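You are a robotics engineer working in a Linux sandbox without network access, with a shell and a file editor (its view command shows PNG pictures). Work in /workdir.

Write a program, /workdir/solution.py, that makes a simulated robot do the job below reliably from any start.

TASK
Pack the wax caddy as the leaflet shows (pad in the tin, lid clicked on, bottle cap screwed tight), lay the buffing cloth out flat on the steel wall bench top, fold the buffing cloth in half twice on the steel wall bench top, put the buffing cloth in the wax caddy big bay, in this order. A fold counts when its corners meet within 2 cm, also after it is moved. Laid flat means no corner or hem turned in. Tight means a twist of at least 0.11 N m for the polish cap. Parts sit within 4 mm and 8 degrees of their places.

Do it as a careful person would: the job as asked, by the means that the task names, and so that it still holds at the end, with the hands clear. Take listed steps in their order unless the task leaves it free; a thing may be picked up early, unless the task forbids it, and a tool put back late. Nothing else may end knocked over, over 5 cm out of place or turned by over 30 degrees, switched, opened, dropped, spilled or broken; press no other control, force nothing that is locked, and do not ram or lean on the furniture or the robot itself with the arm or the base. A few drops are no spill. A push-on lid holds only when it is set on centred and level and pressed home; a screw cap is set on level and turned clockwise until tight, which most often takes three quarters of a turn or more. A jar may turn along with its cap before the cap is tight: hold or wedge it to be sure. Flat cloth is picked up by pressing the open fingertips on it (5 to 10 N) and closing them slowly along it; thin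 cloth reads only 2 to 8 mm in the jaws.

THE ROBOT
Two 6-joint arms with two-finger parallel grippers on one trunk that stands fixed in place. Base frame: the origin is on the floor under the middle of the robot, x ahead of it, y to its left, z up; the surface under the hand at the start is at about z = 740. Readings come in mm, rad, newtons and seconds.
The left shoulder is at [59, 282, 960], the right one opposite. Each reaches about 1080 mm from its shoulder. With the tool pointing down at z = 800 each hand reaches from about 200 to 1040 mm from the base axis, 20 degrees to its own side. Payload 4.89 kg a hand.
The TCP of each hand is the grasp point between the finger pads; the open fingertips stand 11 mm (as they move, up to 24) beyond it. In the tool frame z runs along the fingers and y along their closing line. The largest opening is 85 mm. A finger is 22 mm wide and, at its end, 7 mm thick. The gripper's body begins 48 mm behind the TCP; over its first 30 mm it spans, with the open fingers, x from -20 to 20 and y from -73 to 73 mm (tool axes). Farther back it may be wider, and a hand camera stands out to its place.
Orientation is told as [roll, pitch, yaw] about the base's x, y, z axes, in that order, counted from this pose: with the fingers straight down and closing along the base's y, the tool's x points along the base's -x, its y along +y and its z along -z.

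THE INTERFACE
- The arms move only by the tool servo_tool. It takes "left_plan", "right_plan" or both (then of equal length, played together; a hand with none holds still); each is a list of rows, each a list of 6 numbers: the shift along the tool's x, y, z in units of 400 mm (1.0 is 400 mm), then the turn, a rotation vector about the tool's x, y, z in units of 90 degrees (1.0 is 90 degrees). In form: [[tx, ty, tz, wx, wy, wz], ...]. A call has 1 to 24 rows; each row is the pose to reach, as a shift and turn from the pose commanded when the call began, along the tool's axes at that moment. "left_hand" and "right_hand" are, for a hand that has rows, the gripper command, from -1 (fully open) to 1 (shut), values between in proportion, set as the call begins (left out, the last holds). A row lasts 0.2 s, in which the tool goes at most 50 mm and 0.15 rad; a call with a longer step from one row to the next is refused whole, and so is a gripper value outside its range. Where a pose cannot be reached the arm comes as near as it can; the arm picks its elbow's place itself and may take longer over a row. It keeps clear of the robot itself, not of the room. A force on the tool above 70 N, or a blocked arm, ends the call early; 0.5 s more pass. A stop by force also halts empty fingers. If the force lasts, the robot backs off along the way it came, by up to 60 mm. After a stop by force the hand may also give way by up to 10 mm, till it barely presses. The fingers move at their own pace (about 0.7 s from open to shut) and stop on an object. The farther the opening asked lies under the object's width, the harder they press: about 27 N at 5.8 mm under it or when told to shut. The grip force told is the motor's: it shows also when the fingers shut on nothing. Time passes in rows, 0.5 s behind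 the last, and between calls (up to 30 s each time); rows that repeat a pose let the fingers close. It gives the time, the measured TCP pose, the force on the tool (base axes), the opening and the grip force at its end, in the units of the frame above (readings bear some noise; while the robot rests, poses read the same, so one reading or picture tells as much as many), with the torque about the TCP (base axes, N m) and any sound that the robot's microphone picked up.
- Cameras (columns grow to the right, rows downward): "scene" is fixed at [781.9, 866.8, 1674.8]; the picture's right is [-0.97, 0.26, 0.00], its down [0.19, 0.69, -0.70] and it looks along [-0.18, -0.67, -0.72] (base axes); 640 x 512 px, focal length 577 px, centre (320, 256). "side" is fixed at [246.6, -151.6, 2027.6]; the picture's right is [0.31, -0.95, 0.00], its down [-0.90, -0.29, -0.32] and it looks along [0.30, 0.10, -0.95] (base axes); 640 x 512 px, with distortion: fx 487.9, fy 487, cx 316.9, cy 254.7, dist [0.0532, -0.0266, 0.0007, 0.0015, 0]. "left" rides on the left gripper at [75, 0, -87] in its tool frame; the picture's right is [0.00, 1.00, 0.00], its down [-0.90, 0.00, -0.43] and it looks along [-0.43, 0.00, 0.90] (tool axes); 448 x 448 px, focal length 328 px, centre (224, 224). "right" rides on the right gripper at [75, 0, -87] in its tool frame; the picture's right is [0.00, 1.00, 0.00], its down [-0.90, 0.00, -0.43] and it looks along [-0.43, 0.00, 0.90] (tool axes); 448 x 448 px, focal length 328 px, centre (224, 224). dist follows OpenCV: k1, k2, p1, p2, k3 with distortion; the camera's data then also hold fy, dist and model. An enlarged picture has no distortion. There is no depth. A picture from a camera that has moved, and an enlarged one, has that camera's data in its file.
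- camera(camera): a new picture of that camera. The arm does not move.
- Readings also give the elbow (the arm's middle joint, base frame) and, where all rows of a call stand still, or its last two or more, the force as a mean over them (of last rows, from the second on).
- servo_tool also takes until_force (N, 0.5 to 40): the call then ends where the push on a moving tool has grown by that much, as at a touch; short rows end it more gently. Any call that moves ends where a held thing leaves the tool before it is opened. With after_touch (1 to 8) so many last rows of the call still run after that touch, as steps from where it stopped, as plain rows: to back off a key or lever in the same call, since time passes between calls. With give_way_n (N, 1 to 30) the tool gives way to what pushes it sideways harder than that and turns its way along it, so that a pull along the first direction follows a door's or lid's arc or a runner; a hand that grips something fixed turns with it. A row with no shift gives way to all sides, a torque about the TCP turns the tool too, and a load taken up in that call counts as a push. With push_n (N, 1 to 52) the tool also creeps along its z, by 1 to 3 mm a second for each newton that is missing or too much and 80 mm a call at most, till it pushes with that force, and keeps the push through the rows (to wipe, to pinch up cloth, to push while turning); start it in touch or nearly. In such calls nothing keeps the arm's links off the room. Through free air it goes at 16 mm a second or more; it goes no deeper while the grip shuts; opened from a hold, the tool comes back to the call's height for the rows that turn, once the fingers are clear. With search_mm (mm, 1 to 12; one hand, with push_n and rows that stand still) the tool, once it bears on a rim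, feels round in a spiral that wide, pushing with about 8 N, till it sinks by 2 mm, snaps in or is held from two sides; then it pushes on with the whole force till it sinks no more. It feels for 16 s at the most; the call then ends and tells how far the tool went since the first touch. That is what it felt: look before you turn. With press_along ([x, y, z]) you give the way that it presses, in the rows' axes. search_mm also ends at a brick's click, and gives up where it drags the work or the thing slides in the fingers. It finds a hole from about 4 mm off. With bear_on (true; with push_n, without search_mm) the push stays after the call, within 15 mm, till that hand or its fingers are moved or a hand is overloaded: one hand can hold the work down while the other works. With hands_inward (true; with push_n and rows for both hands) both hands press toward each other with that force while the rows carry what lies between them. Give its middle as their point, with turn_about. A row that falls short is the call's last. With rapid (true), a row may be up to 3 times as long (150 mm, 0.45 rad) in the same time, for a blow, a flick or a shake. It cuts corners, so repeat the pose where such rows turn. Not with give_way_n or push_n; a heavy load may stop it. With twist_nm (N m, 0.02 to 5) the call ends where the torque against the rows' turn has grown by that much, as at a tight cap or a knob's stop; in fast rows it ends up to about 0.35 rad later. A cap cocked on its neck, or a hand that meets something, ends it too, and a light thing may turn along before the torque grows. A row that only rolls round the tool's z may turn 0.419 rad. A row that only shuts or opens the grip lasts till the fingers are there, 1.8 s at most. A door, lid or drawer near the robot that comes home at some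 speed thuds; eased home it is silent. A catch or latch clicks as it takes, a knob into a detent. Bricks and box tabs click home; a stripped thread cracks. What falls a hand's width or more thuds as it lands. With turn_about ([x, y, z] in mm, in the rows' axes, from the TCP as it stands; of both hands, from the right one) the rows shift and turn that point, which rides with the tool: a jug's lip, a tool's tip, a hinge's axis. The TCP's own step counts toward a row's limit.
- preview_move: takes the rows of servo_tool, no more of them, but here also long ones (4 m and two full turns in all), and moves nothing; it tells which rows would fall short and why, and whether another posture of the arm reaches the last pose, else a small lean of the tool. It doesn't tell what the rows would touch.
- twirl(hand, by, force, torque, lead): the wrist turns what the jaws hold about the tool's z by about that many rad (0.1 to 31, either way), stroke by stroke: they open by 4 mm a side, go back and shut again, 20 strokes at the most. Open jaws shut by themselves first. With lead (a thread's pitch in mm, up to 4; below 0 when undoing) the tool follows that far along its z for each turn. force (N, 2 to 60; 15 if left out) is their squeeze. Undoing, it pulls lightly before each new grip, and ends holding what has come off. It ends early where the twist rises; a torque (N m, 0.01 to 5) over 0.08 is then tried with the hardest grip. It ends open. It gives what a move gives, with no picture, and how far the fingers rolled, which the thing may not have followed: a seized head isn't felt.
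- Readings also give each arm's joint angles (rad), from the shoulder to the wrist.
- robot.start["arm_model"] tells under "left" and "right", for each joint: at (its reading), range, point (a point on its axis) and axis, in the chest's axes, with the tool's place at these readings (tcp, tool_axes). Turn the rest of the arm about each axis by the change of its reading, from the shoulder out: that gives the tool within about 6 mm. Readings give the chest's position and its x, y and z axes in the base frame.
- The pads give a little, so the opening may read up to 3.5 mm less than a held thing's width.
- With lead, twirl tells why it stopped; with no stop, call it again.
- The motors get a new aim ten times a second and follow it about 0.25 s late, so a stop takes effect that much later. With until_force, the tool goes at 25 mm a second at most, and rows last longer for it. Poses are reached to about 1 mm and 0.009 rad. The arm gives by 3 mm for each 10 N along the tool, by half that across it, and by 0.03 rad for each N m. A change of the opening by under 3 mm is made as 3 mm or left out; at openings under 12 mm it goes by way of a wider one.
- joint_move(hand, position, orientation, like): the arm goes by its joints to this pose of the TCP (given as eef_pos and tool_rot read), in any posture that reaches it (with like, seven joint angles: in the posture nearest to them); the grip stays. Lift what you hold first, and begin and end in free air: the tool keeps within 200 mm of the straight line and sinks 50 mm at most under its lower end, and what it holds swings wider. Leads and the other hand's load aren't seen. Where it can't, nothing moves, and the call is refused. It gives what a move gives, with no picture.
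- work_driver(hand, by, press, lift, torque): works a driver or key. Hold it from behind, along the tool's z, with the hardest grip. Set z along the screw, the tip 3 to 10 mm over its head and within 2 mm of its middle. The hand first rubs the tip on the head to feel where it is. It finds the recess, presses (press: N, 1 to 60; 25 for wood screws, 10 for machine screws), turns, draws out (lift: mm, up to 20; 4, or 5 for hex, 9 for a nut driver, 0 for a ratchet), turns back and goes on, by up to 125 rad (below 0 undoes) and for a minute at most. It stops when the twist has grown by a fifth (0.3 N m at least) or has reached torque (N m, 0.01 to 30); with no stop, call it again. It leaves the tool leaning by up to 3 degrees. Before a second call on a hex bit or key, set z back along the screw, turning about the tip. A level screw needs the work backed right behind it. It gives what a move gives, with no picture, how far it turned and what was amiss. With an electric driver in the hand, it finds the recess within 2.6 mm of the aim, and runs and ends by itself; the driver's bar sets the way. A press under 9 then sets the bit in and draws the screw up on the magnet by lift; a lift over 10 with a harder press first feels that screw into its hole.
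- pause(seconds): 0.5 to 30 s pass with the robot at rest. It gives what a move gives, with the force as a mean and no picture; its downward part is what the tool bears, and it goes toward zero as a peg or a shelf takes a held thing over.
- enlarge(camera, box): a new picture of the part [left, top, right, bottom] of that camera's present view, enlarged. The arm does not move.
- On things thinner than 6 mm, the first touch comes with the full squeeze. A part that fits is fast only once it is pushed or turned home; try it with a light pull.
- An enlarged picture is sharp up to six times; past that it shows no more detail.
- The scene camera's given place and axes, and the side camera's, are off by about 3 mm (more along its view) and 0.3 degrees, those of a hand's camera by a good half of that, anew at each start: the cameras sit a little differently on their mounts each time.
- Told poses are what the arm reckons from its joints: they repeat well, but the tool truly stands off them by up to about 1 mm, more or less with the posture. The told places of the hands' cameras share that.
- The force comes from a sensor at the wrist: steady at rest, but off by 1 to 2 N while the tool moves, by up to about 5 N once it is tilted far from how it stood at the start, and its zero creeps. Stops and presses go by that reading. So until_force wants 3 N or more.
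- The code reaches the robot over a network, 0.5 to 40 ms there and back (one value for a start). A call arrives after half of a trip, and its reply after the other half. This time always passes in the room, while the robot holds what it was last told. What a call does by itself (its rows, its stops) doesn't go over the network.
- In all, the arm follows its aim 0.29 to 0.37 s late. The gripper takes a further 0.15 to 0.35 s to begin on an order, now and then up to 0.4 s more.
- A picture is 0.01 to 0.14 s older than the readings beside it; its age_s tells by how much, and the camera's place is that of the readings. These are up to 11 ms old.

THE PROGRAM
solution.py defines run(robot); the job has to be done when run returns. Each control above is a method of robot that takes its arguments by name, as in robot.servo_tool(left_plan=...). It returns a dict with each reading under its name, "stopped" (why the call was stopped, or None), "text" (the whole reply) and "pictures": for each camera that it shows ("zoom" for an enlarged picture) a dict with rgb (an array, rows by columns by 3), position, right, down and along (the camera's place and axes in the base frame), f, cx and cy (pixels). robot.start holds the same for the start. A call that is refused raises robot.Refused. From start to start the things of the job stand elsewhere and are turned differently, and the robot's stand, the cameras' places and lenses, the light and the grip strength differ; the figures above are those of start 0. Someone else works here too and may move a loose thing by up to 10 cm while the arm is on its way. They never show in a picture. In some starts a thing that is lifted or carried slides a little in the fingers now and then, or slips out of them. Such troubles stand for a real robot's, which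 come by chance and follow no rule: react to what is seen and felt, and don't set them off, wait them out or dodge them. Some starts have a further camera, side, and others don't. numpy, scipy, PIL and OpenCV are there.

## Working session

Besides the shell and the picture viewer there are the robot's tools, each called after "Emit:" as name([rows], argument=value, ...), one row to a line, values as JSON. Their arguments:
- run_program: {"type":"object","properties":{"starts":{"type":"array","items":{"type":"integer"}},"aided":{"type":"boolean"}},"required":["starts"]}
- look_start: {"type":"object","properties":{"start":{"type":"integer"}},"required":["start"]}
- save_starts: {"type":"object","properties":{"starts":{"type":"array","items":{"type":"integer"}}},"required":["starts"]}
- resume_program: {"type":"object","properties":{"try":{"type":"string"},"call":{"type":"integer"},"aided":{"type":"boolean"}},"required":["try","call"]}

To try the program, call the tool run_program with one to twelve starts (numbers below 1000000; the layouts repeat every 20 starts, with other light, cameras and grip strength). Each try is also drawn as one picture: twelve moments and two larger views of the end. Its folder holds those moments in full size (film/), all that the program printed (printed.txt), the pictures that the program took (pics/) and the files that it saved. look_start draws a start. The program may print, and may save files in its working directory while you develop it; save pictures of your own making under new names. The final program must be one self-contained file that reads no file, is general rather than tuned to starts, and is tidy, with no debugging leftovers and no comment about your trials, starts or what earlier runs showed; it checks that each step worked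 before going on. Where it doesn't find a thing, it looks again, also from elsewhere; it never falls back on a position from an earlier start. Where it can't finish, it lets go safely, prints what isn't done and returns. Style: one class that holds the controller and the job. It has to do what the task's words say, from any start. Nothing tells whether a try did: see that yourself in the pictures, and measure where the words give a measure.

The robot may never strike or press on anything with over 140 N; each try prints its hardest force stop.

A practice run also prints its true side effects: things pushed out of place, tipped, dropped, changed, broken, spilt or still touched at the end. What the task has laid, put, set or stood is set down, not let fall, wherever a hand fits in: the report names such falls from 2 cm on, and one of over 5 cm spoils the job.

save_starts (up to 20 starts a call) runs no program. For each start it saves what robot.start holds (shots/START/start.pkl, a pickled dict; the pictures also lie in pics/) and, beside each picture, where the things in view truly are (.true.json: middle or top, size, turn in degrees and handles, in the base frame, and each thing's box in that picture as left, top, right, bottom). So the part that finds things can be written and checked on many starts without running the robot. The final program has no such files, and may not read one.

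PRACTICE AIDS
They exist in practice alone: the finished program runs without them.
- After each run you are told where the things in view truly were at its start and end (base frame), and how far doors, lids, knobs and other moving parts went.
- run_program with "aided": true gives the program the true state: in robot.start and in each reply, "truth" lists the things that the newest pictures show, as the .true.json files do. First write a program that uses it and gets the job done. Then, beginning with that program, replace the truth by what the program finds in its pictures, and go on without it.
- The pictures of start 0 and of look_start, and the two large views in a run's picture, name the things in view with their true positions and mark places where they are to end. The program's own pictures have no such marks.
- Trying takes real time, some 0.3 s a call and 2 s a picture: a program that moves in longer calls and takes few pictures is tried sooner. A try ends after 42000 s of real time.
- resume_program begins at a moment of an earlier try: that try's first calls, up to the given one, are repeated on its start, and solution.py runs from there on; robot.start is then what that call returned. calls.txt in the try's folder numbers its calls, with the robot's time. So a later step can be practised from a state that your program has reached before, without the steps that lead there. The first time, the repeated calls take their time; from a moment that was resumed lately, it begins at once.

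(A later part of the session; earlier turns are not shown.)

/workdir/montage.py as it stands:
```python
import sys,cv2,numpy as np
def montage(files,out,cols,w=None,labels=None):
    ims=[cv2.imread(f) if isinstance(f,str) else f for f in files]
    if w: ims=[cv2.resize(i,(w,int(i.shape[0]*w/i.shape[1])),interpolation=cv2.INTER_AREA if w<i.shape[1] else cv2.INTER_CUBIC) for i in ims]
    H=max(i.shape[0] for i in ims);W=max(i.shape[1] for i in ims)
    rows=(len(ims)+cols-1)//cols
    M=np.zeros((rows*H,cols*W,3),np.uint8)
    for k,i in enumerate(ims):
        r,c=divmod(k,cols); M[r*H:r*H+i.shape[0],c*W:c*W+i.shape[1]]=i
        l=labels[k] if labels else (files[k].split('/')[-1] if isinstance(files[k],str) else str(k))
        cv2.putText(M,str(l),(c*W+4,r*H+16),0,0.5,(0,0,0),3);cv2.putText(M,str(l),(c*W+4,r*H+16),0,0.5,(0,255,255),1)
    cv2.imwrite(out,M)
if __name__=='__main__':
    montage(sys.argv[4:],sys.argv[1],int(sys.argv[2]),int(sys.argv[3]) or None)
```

```bash
cd /workdir && cat src/40_pack.py; cat runs/049_start76/log.txt; ls runs/049_start76 runs/049_start76/film
```

```text
    # ------------------------------------------------------------ handling parts

    def obstacles(self, skip=None):
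        """Upright cylinders (x, y, radius, top) round what stands on the bench."""
        found = [[*xy, PARTS[name].width / 2, TABLE + PARTS[name].height]
                 for name, xy in self.loose.items() if name != skip]
        found += [[*self.caddy[part.well], part.width / 2, part.seat + part.height]
                  for part in map(PARTS.get, self.packed)]
        found += [[*xy, 8, TABLE + 35] for xy in self.cloth[::8] if skip != "cloth"]
        found += [[*(self.caddy["bay"] + (x, y)), 8, 770]
                  for x in range(-105, 186, 29) for y in range(-105, 106, 21) if abs(x) > 104 or abs(y) > 104]
        back = self.turned(self.unit(self.leaflet[1] - self.leaflet[0]), -QUARTER)
        found += [[*(foot + back * depth), 8, TABLE + 20 + depth * 2.75]
                  for foot in np.linspace(*self.leaflet, 30) for depth in range(0, 100, 12)]
        return np.array(found)

    def gaps(self, pose, opening, obstacles, load=None):
        """The level and the upright gaps between the parts of an upright hand and the obstacles."""
        hand = [[0, 0, 42, 48], [-80, 0, 28, 62], [42, 0, 22, 62], [0, 0, 65, 150]]
        for side in (-1, 1):
            hand += [[0, side * (opening / 2 + 2), 11, -24], [0, side * (opening / 2 + 13), 14, 12],
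                     [0, side * (40 + opening / 6), 20, 35]]
        if load:
            hand.append([0, 0, PARTS[load].width / 2, -self.grip_height(load, 0)])
        hand = np.array(hand, float)
        apart = np.linalg.norm(pose[:2] + self.turned(hand[:, None, :2], pose[5]) - obstacles[:, :2], axis=2)
        return apart - hand[:, 2:3] - obstacles[:, 2], pose[2] + hand[:, 3:] - obstacles[:, 3]

    def free_pose(self, hand, pose_at, opening, skip, wish):
        """Of the poses that pose_at gives for each yaw, one that is clear, in reach and near the wished yaw."""
        obstacles = self.obstacles(skip)

        def merit(pose):
            return (min(25, np.maximum(*self.gaps(pose, opening, obstacles)).min()) - 3 * abs(pose[5] - wish)
                    - max(0, self.stretch(hand, pose) - REACH - 30)
                    - 100 * max(0, abs(pose[5] - self.heading(hand, pose)) - 2.6))
        return max((pose_at(yaw) for yaw in np.radians(np.arange(-135, 136, 15))), key=merit)

    def holds(self, hand, name):
        return abs(self.opening(hand) - PARTS[name].width + 2) < 4.5

    def grip_height(self, name, foot):
        return foot + PARTS[name].bite + self.tip(PARTS[name].width)

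    def pick(self, hand, name):
        """Takes a part from where it was last seen; False if it is not there or not held."""
        part = PARTS[name]
        top, opening = TABLE + part.height, part.width + 16
        wish = -QUARTER if hand == "right" else self.heading(hand, self.loose[name])
        view = self.free_pose(hand, lambda yaw: self.overhead(self.loose[name], top, yaw), opening, name, wish)
        self.travel(hand, view, opening)
        xy = self.centre(hand, name, self.loose[name], top)
        if xy is None:
            return False
        self.loose[name] = xy
        height = self.grip_height(name, TABLE)
        grasp = self.free_pose(hand, lambda yaw: self.at(xy, height, yaw), opening, name, view[5])
        self.move(hand, self.at(xy, view[2], grasp[5]), self.at(xy, top + 15 + self.tip(opening), grasp[5]), hold=1)
        z = top - CIRCLES[name][2]
        if self.fit_circle(self.picture(hand, [*xy, z], 52), name, xy, z) is None:
            return False
        self.move(hand, grasp, step=5, until_force=5)
        if self.pose(hand)[2] > grasp[2] + 5:
            return False
        self.stand({hand: 0})
        self.say("gripped " + name + self.in_hand(hand, name), [hand])  # dev
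        if self.holds(hand, name):
            self.move(hand, self.raised(hand, grasp[2] + 14), step=10)
        else:
            self.stand({hand: opening})
        return self.holds(hand, name)

    def carry(self, hand, name, goal):
        """Brings the held part to the goal, no higher than what is in the way asks; False if it is lost."""
        corners = [self.pose(hand), *self.detour(hand, goal, 0)]
        path = np.array([row for start, end in zip(corners, corners[1:])
                         for row in [start, *self.between({hand: start}, {hand: end}, 30, 0.3)[hand][:-1]]] + [goal])
        obstacles = self.obstacles(name)
        needed = []
        for pose in path:
            level, upright = self.gaps(self.at(pose, 0, pose[5]), PARTS[name].width, obstacles, name)
            needed.append(np.max(18 - upright[level < 18], initial=self.grip_height(name, TABLE + 14)))
        needed[-1] = max(needed[-1], goal[2])
        rows = np.arange(len(path))
        path[:, 2] = (np.array(needed) - 20 * np.maximum(0, np.abs(rows - rows[:, None]) - 1)).max(1)
        reply = self.move(hand, *path, goal, step=40, turn=0.32, hold=1, rapid=True, slips=0)
        self.say("carried %s top %d" % (name, path[:, 2].max()), [hand])  # dev
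        self.loose[name] = self.pose(hand)[:2]
        return self.holds(hand, name) and not reply["stopped"]

    def lower(self, hand, pose):
        """Sinks gently toward the pose till the held part bears; tells how far above the pose that is."""
        self.move(hand, pose - [0, 0, 3, 0, 0, 0], step=2.5, until_force=4)
        self.say("lowered gap %.1f" % (self.pose(hand)[2] - pose[2]), [hand])  # dev
        return self.pose(hand)[2] - pose[2]

    def let_go(self, hand, name, margin=6):
        """Takes the load off the held part, opens a little and rises."""
        load = self.force(hand)[2]
        if load > 6:
            self.move(hand, self.pose(hand) + [0, 0, 0.3 * (load - 3), 0, 0, 0])
        self.stand({hand: PARTS[name].width + margin})
        self.move(hand, self.pose(hand) + [0, 0, PARTS[name].height - PARTS[name].bite + 12, 0, 0, 0], step=15)

    def free_spot(self, name):
        """A clear place on the bench that both hands reach."""
        obstacles = self.obstacles(name)

        def merit(xy):
            gap = (np.linalg.norm(obstacles[:, :2] - xy, axis=1) - obstacles[:, 2]).min()
            return (min(gap, 115) - 0.05 * np.linalg.norm(xy - self.loose[name]) - max(0, 340 - xy[0])
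                    - sum(max(0, self.stretch(hand, xy) - REACH + 110) for hand in HANDS))
        return max(self.caddy["bay"] + self.grid((-270, 215), (60, 520), 15).reshape(-1, 2), key=merit)

    def set_down(self, hand, name):
        """Stands the held part on a clear place of the bench."""
        spot = self.free_spot(name)
        rest = self.free_pose(hand, lambda yaw: self.at(spot, self.grip_height(name, TABLE), yaw),
                              PARTS[name].width + 10, name, self.pose(hand)[5])
        if self.carry(hand, name, rest + [0, 0, 16, 0, 0, 0]):
            self.lower(hand, rest)
            self.let_go(hand, name, 10)
        elif self.holds(hand, name):
            raise Unfinished(f"the hand was stopped while it carried the {name}")
        else:
            self.look_again(hand, name)

    def uncover(self, xy):
        """Draws the cloth a little away from a point."""
        middle = self.cloth.mean(0)
        away = self.unit(middle - xy)
        yaw = self.wrap(self.bearing(away), np.pi)
        self.park("right")
        if self.pinch({"left": (middle + 15 * away, yaw)}, [20]):
            self.move("left", self.raised("left", 785), self.at(middle + 80 * away, 785, yaw), step=15)
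            self.stand({"left": 45})
        self.move("left", self.raised("left", 880))

    def fetch(self, name):
        """Ends with the part in the right hand; the left one brings it nearer if need be."""
        pulls = 0
        for _ in range(10):
            if name not in self.loose:
                self.survey([name])
            xy = self.loose.get(name, self.cloth.mean(0) - 100)
            covered = np.linalg.norm(self.cloth - xy, axis=1).min() < PARTS[name].width / 2 + 2
            if pulls < 2 and (covered or name not in self.loose):
                self.log("uncover", name, xy)  # dev
                self.uncover(xy)
                self.loose.pop(name, None)
                pulls += 1
            if name not in self.loose:
                continue
            hand = "right" if self.stretch("right", xy) < REACH else "left"
            self.park(OTHER[hand])
            if not self.pick(hand, name):
                self.look_again(hand, name)
            elif hand == "left":
                self.set_down(hand, name)
            else:
                return
        raise Unfinished(f"the {name} could not be found or picked up")

    # ------------------------------------------------------------------- packing

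    def sag(self, name):
        """How far the held part has slid down in the fingers, felt on the floor of the bay."""
        floor = self.at(self.caddy["bay"], self.grip_height(name, 744), self.pose("right")[5])
        if not self.carry("right", name, floor + [0, 0, 18, 0, 0, 0]):
            return 0.0
        sag = self.lower("right", floor)
        self.move("right", self.pose("right") + [0, 0, 25, 0, 0, 0], step=15)
        return max(0.0, sag)

    def insert(self, name):
        """Puts the part that the right hand holds into its seat and keeps hold of it."""
        part = PARTS[name]
        below = {"pad": "tin", "lid": "filled tin", "cap": "bottle"}.get(name, part.well)
        depth = part.mouth - part.seat
        sag, seated = (self.sag(name), 3) if name in ("lid", "cap") else (0, max(9, depth - 3.5))
        for _ in range(2):
            if not (self.holds("right", name)
                    and self.carry("right", name, self.overhead(self.caddy[part.well], part.mouth, -QUARTER))):
                return False
            xy = self.centre("right", below, self.caddy[part.well], part.mouth)
            if xy is None:
                return False
            self.shift_caddy(xy - self.caddy[part.well])
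            seat = self.at(xy, self.grip_height(name, part.seat) + sag, part.yaw)
            view = self.pose("right")
            self.move("right", self.at(view, view[2], part.yaw), self.at(xy, view[2], part.yaw),
                      seat + [0, 0, depth + 14, 0, 0, 0], step=30, turn=0.3, hold=1, rapid=True)
            gap = self.lower("right", seat)
            if gap < seated or not self.holds("right", name):
                return self.holds("right", name)
            self.play({"right": [self.pose("right")] * 2}, push_n=10, search_mm=4)
            self.say("searched gap %.1f" % (self.pose("right")[2] - seat[2]), ["right"])  # dev
            if self.pose("right")[2] - seat[2] < np.clip(gap - depth + 5, 3, seated):
                return self.holds("right", name)
            if name == "cap":
                self.move("right", self.pose("right") + [0, 0, 1, 0, 0, 0.2])
            self.move("right", self.raised("right", seat[2] + depth + 20), step=8)
        return False

    def sits(self, name):
        """Tells whether the part is seen in its place."""
        part = PARTS[name]
        top = part.seat + part.height
        self.fly({"right": [self.raised("right", 880), self.at(self.caddy[part.well] - (0, 65), 880, self.pose("right")[5]),
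                            self.overhead(self.caddy[part.well], top, -QUARTER)]})
        xy = self.centre("right", name, self.caddy[part.well], top)
        return xy is not None and np.linalg.norm(xy - self.caddy[part.well]) < 7

    def pack(self, name):
        for _ in range(4):
            self.fetch(name)
            if not self.insert(name):
                if self.holds("right", name):
                    self.set_down("right", name)
                    self.survey([name])
                else:
                    self.look_again("right", name)
                continue
            if name == "cap":
                self.screw(self.pose("right")[5] - self.heading("right", self.pose("right")) + 2.6, 7)
            self.let_go("right", name)
            if self.sits(name):
                self.packed.append(name)
                del self.loose[name]
                return
            self.look_again("right", name)
        raise Unfinished(f"the {name} would not go into its place")

    def touch_top(self, name, top, yaw):
        """Rests the shut fingertips of the right hand on the top of a packed part."""
        xy, view = self.caddy[PARTS[name].well], self.pose("right")
        self.fly({"right": [self.at(view, max(view[2], top + 45), yaw), self.at(xy, top + 45, yaw)]}, {"right": 0})
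        self.move("right", self.at(xy, top + 33, yaw))
        self.move("right", self.at(xy, top + 20, yaw), step=2.5, until_force=4)

    def press_lid(self):
        """Presses the lid till it clicks; a lid that takes the hardest push and lies low is home too."""
        self.touch_top("lid", 800, PARTS["lid"].yaw)
        for push in (30, 48):
            clicked = "heard: snap" in self.stand({"right": 0}, rows=6, push_n=push)["text"]
            self.say("pressed lid", ["right"])  # dev
            if clicked:
                break
        low = self.pose("right")[2] < 824
        self.move("right", self.raised("right", 860), step=10)
        if not (clicked or low):
            raise Unfinished("the lid did not click on")

    def screw(self, by, push):
        """Turns the pressing right hand clockwise, easing off what pushes it sideways; gives the twist."""
        ease = np.clip(0.15 * self.force("right")[:2], -1.5, 1.5)
        self.move("right", self.pose("right") + [*ease, 0, 0, 0, -by], push_n=push)
        self.log("screwed %.2f" % self.pose("right")[5], self.state["right_wrist_torque"][2], self.force("right"))  # dev
        return self.state["right_wrist_torque"][2]

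    def tighten_cap(self):
        """Turns the started cap with the fingertips, whose push keeps the bottle from turning along."""
        for _ in range(3):
            self.touch_top("cap", 841, self.heading("right", self.caddy["middle well"]) + 2.7)
            self.stand({"right": 0}, rows=3, push_n=48)
            twists = [0.0]
            while len(twists) < 14 and sum(twists[-2:]) < 0.36:
                twists.append(self.screw(0.41, 48))
            self.move("right", self.raised("right", 890), step=10)
            if sum(twists[-2:]) >= 0.36:
                return
        raise Unfinished("the cap did not come tight")

    def pack_caddy(self):
        self.survey(PARTS)
        if not self.calibrate():
            self.survey([])
            self.calibrate()
        for name in PARTS:
            self.pack(name)
            if name == "lid":
                self.press_lid()
            if name == "cap":
                self.tighten_cap()
[   0 210.0] VAR src='/workdir/runs/046_start76',BRISK=True,stow=1,PEEK=True
[  23 217.2] GAUGE p1 size [302.3 301.1] spread 414 [[616, 182, 744], [601, -112, 743], [310, -91, 741], [326, 198, 741]] mid [[470.2, 190.7], [314.5, 53.2], [456.4, -106.3], [611.7, 35.7]] diff [ 0.4 -2.2]
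[  23 217.2] spots {'left': (array([600.,  36.]), -3), 'right': (array([326.,  52.]), -3)}
[  74 224.8] shut | l [600.8, 36.0, 765.8] F[-0.1, -1.1, 6.5] o2.4 g39.8 | r [326.8, 53.3, 765.9] F[1.4, -0.7, 6.7] o2.4 g39.7  
[  87 226.0] trial | l [599.7, 36.3, 781.8] F[0.3, 0.3, 0.1] o2.4 g39.9 | r [325.9, 52.7, 782.1] F[0.3, 0.3, -0.7] o2.4 g39.8  
[ 180 235.7] fold1 laid | l [644.8, -24.6, 770.2] F[-0.7, 2.6, -3.3] o2.4 g39.5 | r [371.9, -24.7, 769.3] F[-0.8, -0.4, 0.9] o2.4 g39.7  
[ 234 242.2] STRIP heel [359.9 -24.4] near [359.2 124.1] far [656.9 127.6] hinge [660.4 -24.4]
[ 234 242.2]    true [[655.0, 127.0, 745.0], [658.0, 121.0, 741.0], [363.0, 123.0, 741.0], [362.0, 125.0, 743.0]] 762.0
[ 285 247.7] at-14_30 | l [359.8, 6.0, 786.1] F[1.9, -1.2, 2.4] o75.9 g0.0 | r [379.8, -17.3, 797.5] F[-0.8, -0.4, 0.6] o2.4 g39.7  
[ 285 247.7]    true [[655.0, 127.0, 745.0], [658.0, 121.0, 741.0], [362.0, 120.0, 741.0], [361.0, 122.0, 743.0]] 791.0
[ 294 249.2] at22_30 | l [395.5, 5.4, 786.3] F[1.6, -1.0, 2.4] o75.9 g0.1 | r [380.3, -15.9, 797.6] F[-0.9, -0.5, 0.8] o2.4 g40.0  
[ 294 249.2]    true [[655.0, 127.0, 745.0], [658.0, 121.0, 741.0], [362.0, 119.0, 741.0], [361.0, 122.0, 743.0]] 791.0
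[ 307 250.8] at22_48 | l [379.7, 23.6, 780.2] F[1.7, -0.9, 2.4] o44.0 g0.1 | r [379.8, -17.3, 797.3] F[-0.8, -0.6, 1.2] o2.4 g39.6  
[ 307 250.8]    true [[655.0, 127.0, 745.0], [658.0, 121.0, 741.0], [362.0, 120.0, 741.0], [362.0, 122.0, 743.0]] 790.0
[ 328 252.4] at20_64 | l [364.7, 40.4, 769.1] F[1.8, -0.9, 2.6] o12.1 g0.0 | r [377.6, -18.1, 789.5] F[-1.0, -0.3, 1.5] o2.4 g39.6  
[ 328 252.4]    true [[655.0, 127.0, 745.0], [658.0, 121.0, 741.0], [363.0, 122.0, 741.0], [362.0, 124.0, 743.0]] 783.0
[ 419 260.7] caught | l [365.3, 102.5, 768.3] F[1.5, -1.0, 2.1] o2.9 g12.8 | r [374.6, -23.6, 776.5] F[-0.6, -0.6, 1.5] o2.4 g39.1  
[ 419 260.7]    true [[655.0, 127.0, 745.0], [658.0, 121.0, 741.0], [373.0, 128.0, 759.0], [368.0, 125.0, 766.0]] 770.0
[ 530 269.0] FAR expected [551.7 123.5] seen [543.3 138.9]
[ 530 269.0]    true [[541.0, 138.0, 745.0], [545.0, 133.0, 741.0], [468.0, 128.0, 849.0], [471.0, 124.0, 855.0]] 858.0
[ 558 271.5] laid | l [536.2, 117.5, 772.7] F[1.0, -2.4, -2.6] o2.9 g12.5 | r [527.9, -9.6, 771.0] F[-1.3, 2.8, 1.9] o2.4 g39.5  
[ 558 271.5]    true [[547.0, 135.0, 745.0], [550.0, 130.0, 741.0], [528.0, 143.0, 764.0], [533.0, 139.0, 769.0]] 769.0
[ 621 286.6] GAUGE p11 size [152.7 162.2] spread 26 [[549, 132, 743], [552, 127, 741], [532, 143, 747], [546, 138, 742]] mid [[471.8, 132.0], [406.6, 48.9], [485.9, -21.1], [555.5, 58.9]] diff [-3.9 -5. ]
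[ 621 286.6] folded [[471.8 132. ]
 [406.6  48.9]
 [485.9 -21.1]
 [555.5  58.9]]
[ 621 286.6] FAILED TypeError("'int' object is not callable") Traceback (most recent call last):
  File "solution.py", line 1410, in run
    if V.get('stow') and m is not None: s.stow_cloth(m); s.log('DONE')
                                        ~~~~~~~~~~~~^^^
  File "solution.py", line 1316, in stow_cloth
    heel = self.stow(middles, heel)
TypeError: 'int' object is not callable

runs/049_start76:
calls.txt
film
film.png
log.txt
p001_gauge_.json
p001_gauge_.png
p002_gauge_.json
p002_gauge_.png
p003_view_strip_.json
p003_view_strip_.png
p004_peek_at-14_30.json
p004_peek_at-14_30.png
p005_peek_at22_30.json
p005_peek_at22_30.png
p006_peek_at22_48.json
p006_peek_at22_48.png
p007_peek_at20_64.json
p007_peek_at20_64.png
p008_peek_caught.json
p008_peek_caught.png
p009_fold_over_.json
p009_fold_over_.png
p010_peek_laid.json
p010_peek_laid.png
p011_gauge_.json
p011_gauge_.png
p012_gauge_.json
p012_gauge_.png
pics
printed.txt
solution.py

runs/049_start76/film:
00_210s.png
01_210s.png
02_210s.png
03_222s.png
04_236s.png
05_236s.png
06_249s.png
07_249s.png
08_266s.png
09_280s.png
10_280s.png
11_287s.png
```

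```bash
cd /workdir && for r in 040 041 042 043; do echo == $r; tail -n 14 runs/${r}_start*/log.txt | cut -c1-260; done; cat exps/body_trace.py | tail -n 40
```

```text
== 040
[ 243 179.2] half | l [404.5, 28.4, 778.1] F[-1.5, 4.6, -2.9] o40.3 g0.1 | r [406.1, -57.9, 801.2] F[0.8, 1.6, -0.4] o2.6 g42.9  
[ 243 179.2]    half spread 289 [[394, 61, 744], [675, 81, 745], [680, 79, 742], [391, 80, 741]] 794.0
[ 261 180.8] corner | l [406.1, 64.6, 778.4] F[-1.3, 4.6, -2.5] o40.3 g0.1 | r [402.5, -62.9, 780.6] F[1.1, 2.0, -0.3] o2.6 g42.5  
[ 261 180.8]    corner spread 284 [[398, 68, 762], [676, 80, 745], [681, 77, 742], [399, 88, 757]] 774.0
[ 289 182.9] caught | l [396.0, 64.7, 767.8] F[-1.7, 4.6, -3.0] o2.6 g42.7 | r [402.5, -62.9, 780.6] F[1.0, 1.8, -0.2] o2.6 g42.8  
[ 289 182.9]    caught spread 281 [[401, 66, 765], [676, 80, 745], [681, 77, 742], [403, 86, 763]] 774.0
[ 291 182.9]    caught spread 281 [[401, 66, 765], [676, 80, 745], [681, 77, 742], [403, 86, 763]] 774.0
[ 291 182.9] lu,lv 16.914108116208105 11.230348014055949
[ 335 186.1] over | l [533.2, 64.6, 879.8] F[0.3, -2.9, -0.8] o2.6 g43.3 | r [534.8, -63.0, 874.9] F[0.7, 4.6, -0.5] o2.6 g42.8  
[ 335 186.1]    over spread 197 [[534, 66, 873], [675, 80, 745], [681, 78, 742], [534, 86, 872]] 875.0
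[ 380 189.0] laid | l [676.6, 67.4, 771.1] F[1.6, -3.5, 3.2] o2.6 g42.3 | r [660.7, -64.4, 777.8] F[0.6, 2.5, -0.8] o2.6 g42.8  
[ 380 189.0]    laid spread 36 [[672, 69, 766], [690, 76, 745], [695, 73, 742], [673, 89, 766]] 773.0
[ 382 189.0]    laid spread 36 [[672, 69, 765], [690, 76, 745], [695, 73, 742], [673, 89, 766]] 773.0
[ 435 198.2]    FOLD2 spread 20 [[685, 72, 745], [690, 76, 745], [695, 73, 742], [680, 85, 746]] 761.0
== 041
[ 319 181.8] corner | l [396.8, 62.6, 768.0] F[-1.2, 4.8, -2.8] o12.5 g0.0 | r [405.1, -63.7, 777.2] F[1.0, 2.0, -0.1] o2.6 g42.7  
[ 319 181.8]    corner spread 293 [[395, 84, 763], [682, 85, 745], [687, 82, 742], [401, 85, 756]] 771.0
[ 341 183.3] caught | l [396.8, 62.5, 768.0] F[-1.7, 4.7, -3.0] o2.6 g42.8 | r [405.2, -63.7, 777.3] F[1.1, 2.1, -0.3] o2.6 g42.7  
[ 341 183.3]    caught spread 289 [[399, 84, 767], [682, 85, 745], [687, 82, 742], [404, 85, 761]] 771.0
[ 341 183.3] lu,lv 17.81610678217551 22.003746264762547
[ 391 186.6] over | l [528.1, 61.2, 896.4] F[0.0, -3.5, -0.3] o2.6 g42.8 | r [528.9, -64.4, 894.8] F[0.8, 5.5, -0.7] o2.6 g43.0  
[ 391 186.6]    over spread 216 [[529, 83, 894], [678, 86, 745], [683, 84, 742], [527, 83, 887]] 894.0
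[ 420 188.5] coming | l [600.9, 61.5, 846.2] F[0.7, -7.3, 1.3] o2.6 g42.6 | r [592.3, -65.6, 844.8] F[0.9, 7.6, -0.3] o2.6 g42.4  
[ 420 188.5]    coming spread 132 [[600, 83, 844], [678, 86, 745], [684, 84, 742], [596, 84, 838]] 844.0
[ 460 190.8] laid | l [678.7, 63.4, 770.2] F[1.4, -6.8, 3.0] o2.6 g43.1 | r [663.1, -64.7, 771.0] F[0.9, 5.7, 0.0] o2.6 g42.7  
[ 460 190.8]    laid spread 33 [[677, 85, 768], [689, 85, 745], [695, 82, 742], [672, 86, 765]] 768.0
[ 522 196.1]   SHORT left 23 0.01 [0.26, 1.431, 0.0, 0.019, 0.672, 1.389, -1.384] None
[ 522 196.1]   SHORT right 10 0.01 [0.021, 0.654, 0.0, 1.806, 2.485, 0.707, 2.824] None
[ 537 200.5]    FOLD2 spread 18 [[687, 85, 746], [689, 85, 745], [694, 82, 742], [678, 85, 749]] 759.0
== 042
[ 313 181.7] corner | l [394.5, 53.5, 764.7] F[-1.2, 4.5, -2.8] o5.8 g0.0 | r [404.9, -62.3, 778.8] F[1.0, 1.8, -0.4] o2.6 g42.7  
[ 313 181.7]    corner spread 293 [[393, 88, 757], [681, 84, 745], [686, 81, 742], [399, 87, 749]] 772.0
[ 331 182.9] caught | l [394.6, 53.6, 764.8] F[-1.3, 4.6, -2.5] o2.6 g42.8 | r [405.0, -62.3, 778.9] F[1.1, 2.0, -0.3] o2.6 g42.7  
[ 331 182.9]    caught spread 287 [[400, 88, 766], [681, 84, 745], [686, 81, 742], [400, 87, 752]] 772.0
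[ 331 182.9] lu,lv 16.11483694751323 33.89793686787715
[ 385 186.1] over | l [526.9, 49.8, 898.9] F[0.0, -6.5, -1.2] o2.6 g42.8 | r [527.2, -64.7, 894.2] F[0.6, 8.3, -0.2] o2.6 g43.0  
[ 385 186.1]    over spread 216 [[530, 85, 895], [677, 85, 745], [683, 83, 742], [526, 84, 886]] 896.0
[ 415 187.8] coming | l [600.6, 48.2, 847.6] F[1.2, -10.1, 0.6] o2.6 g42.6 | r [592.2, -67.9, 844.5] F[0.8, 9.7, 0.3] o2.6 g42.4  
[ 415 187.8]    coming spread 129 [[602, 83, 842], [677, 85, 745], [683, 83, 742], [595, 83, 836]] 844.0
[ 450 189.8] laid | l [678.3, 50.1, 770.7] F[1.2, -11.1, 2.7] o2.6 g43.1 | r [661.5, -67.9, 770.5] F[1.5, 9.9, 1.0] o2.6 g42.7  
[ 450 189.8]    laid spread 31 [[679, 84, 764], [689, 83, 745], [694, 81, 742], [671, 85, 762]] 768.0
[ 503 194.6]   SHORT left 41 0.01 [0.274, 1.452, 0.0, 0.019, 0.696, 1.384, -1.372] None
[ 503 194.6]   SHORT right 28 0.02 [0.014, 0.682, 0.0, 1.815, 2.512, 0.712, 2.815] None
[ 519 199.0]    FOLD2 spread 17 [[688, 78, 745], [688, 83, 744], [694, 81, 742], [679, 81, 750]] 757.0
== 043
[ 305 183.1] caught | l [397.4, 62.7, 767.8] F[-1.7, 4.8, -3.1] o2.6 g42.4 | r [405.2, -63.6, 777.7] F[0.9, 2.0, -0.2] o2.6 g42.9  
[ 305 183.1]    caught spread 290 [[398, 84, 768], [682, 84, 745], [687, 82, 742], [404, 84, 761]] 771.0
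[ 305 183.1] lu,lv 19.197678884468083 21.405136233063587
[ 332 184.6] dragged | l [327.4, 62.2, 778.7] F[-0.5, 1.4, -1.5] o2.6 g42.7 | r [341.1, -64.6, 787.2] F[1.3, 3.4, -1.0] o2.6 g42.7  
[ 332 184.6]    dragged spread 286 [[328, 83, 778], [605, 99, 745], [611, 97, 742], [331, 84, 770]] 782.0
[ 381 187.3] over | l [461.8, 69.5, 900.9] F[-0.2, -4.0, -0.2] o2.6 g42.7 | r [461.8, -56.6, 898.7] F[0.6, 6.3, -0.9] o2.6 g42.5  
[ 381 187.3]    over spread 214 [[462, 91, 900], [601, 100, 745], [606, 98, 742], [461, 91, 892]] 900.0
[ 408 188.8] fore | l [533.1, 77.1, 873.4] F[0.7, -5.8, 1.0] o2.6 g42.1 | r [527.1, -50.1, 873.7] F[0.8, 6.5, -0.6] o2.6 g42.6  
[ 408 188.8]    fore spread 149 [[533, 98, 872], [601, 100, 745], [606, 98, 742], [530, 98, 865]] 872.0
[ 435 190.3] coming | l [572.8, 76.7, 822.5] F[0.8, -6.8, 2.0] o2.6 g42.6 | r [561.7, -50.6, 824.3] F[0.9, 6.4, -0.2] o2.6 g42.7  
[ 435 190.3]    coming spread 86 [[572, 98, 821], [601, 99, 745], [606, 98, 742], [568, 98, 816]] 821.0
[ 464 191.8] laid | l [597.1, 78.0, 770.3] F[1.1, -7.3, 2.8] o2.6 g42.8 | r [583.5, -50.9, 773.3] F[0.6, 5.8, 0.0] o2.6 g43.1  
[ 464 191.8]    laid spread 32 [[596, 99, 769], [607, 94, 746], [613, 93, 743], [591, 99, 765]] 769.0
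[ 548 201.8]    FOLD2 spread 15 [[622, 93, 751], [609, 95, 745], [615, 93, 742], [611, 99, 755]] 760.0
    O=s.own(); near=np.argsort(O[:,0])[:2]; far=np.argsort(O[:,0])[2:]; vC=O[near,1].mean()-o[1]; uC=O[near,0].mean()-o[0]; s.log('uC,vC',uC,vC)
    tau=g('tau',.87); RH=now('right')[1]; dep=g('dep',20)
    def spat(u,v,op,z=7.4): return fr(o+[u,v,z]+op/2*np.array([np.cos(tau),0,np.sin(tau)]),np.pi,tau,-QUARTER)
    def rep(n): s.picture('left',s.pose('left')[:3],60) if False else see(n)
    v0=g('v0',52); hz=g('hz',42); op=g('op',12); O0=g('O0',44)
    s.fly({'left':[s.at(o[:2]+[-20,150],900,-QUARTER)]},{'left':O0})
    glide({'right':[(o+[12+g('su',8),18+g('sv',8),hz],RH)],'left':[spat(-40,v0+40,O0,z=70)]},step=20,turn=.14)
    glide({'left':[spat(-20,v0,O0)]},step=20); see('before')
    glide({'left':[spat(dep,v0,O0)]},step=10); see('under')
    glide({'left':[spat(dep,v0+12,op,9)],'right':[(o+[18,24,hz-8],RH)]},step=6,grips={'left':op}); see('narrow')
    ve=vC-g('ve',20)
    glide({'left':[spat(dep,v0+42,op),spat(dep+uC,ve,op)],'right':[(o+[16,21,26],RH),(o+[15,19,22],RH)]},step=10); see('corner')
    s.stand({'left':0}); see('caught')
    O=s.own(); pl,Rl=now('left'); ax=Rl.apply([0,0,-1.]); lu=float(np.clip(((pl-O[near].mean(0))@ax),5,35)); lv=O[near,1].mean()-pl[1]; s.log('lu,lv',lu,lv)
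    F=O[far].mean(0)-o; Lf=g('lf',.7); yl=pl[1]-o[1]
    def hem(x,z,lean,tw,dy=0,dz=0):
        return fr(o+[x-lu*np.sin(lean),yl+dy,z-lu*np.cos(lean)],0,lean,-QUARTER),fr(o+[x+12*np.cos(tw),18+dy,z+dz-12*abs(np.sin(tw))],-QUARTER,.87,tw)
    def go(*Q,**k): glide({'left':[q[0] for q in Q],'right':[q[1] for q in Q]},**k)
    D=g('D',60); go(hem(-D,g('zd',35),-.5,d(-15)),turn=.14); see('dragged'); F=s.own()[far].mean(0)-o
    mid=F[0]-g('mid',146); dy=F[1]-lv-yl
    go(hem(mid-90,100,-.35,d(-50)),hem(mid,g('top',155),0,d(-90),dy/2),turn=.14); see('over')
    go(hem(mid+70,g('z1',128),.3,d(-115),dy),turn=.14); see('fore',half=110)
    go(hem(mid+108,g('z2',78),.5,d(-135),dy),turn=.14); see('coming',half=110)
    F=s.own()[far].mean(0)-o; dy=F[1]-lv-yl
    go(hem(F[0]-g('short',9),13+lu*np.cos(Lf),Lf,d(-160),dy,-6),turn=.14,step=15); see('laid')
    s.stand({'left':14,'right':16}); ways={}
    for h in HANDS:
        p,R=now(h); q=p+(np.array([lu+8,0,6]) if h=='left' else np.array([0,-24,6])); ways[h]=[(q,R),(q+[0,0,70],R)]
    glide(ways,step=10); s.park('right'); top('FOLD2','left',o[:2]+[220-D,75])
```

```bash
cd /workdir && python3 montage.py m1.png 2 640 runs/049_start76/p009_fold_over_.png runs/049_start76/p010_peek_laid.png runs/049_start76/p011_gauge_.png runs/049_start76/p012_gauge_.png
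```

```text
(no output)
```

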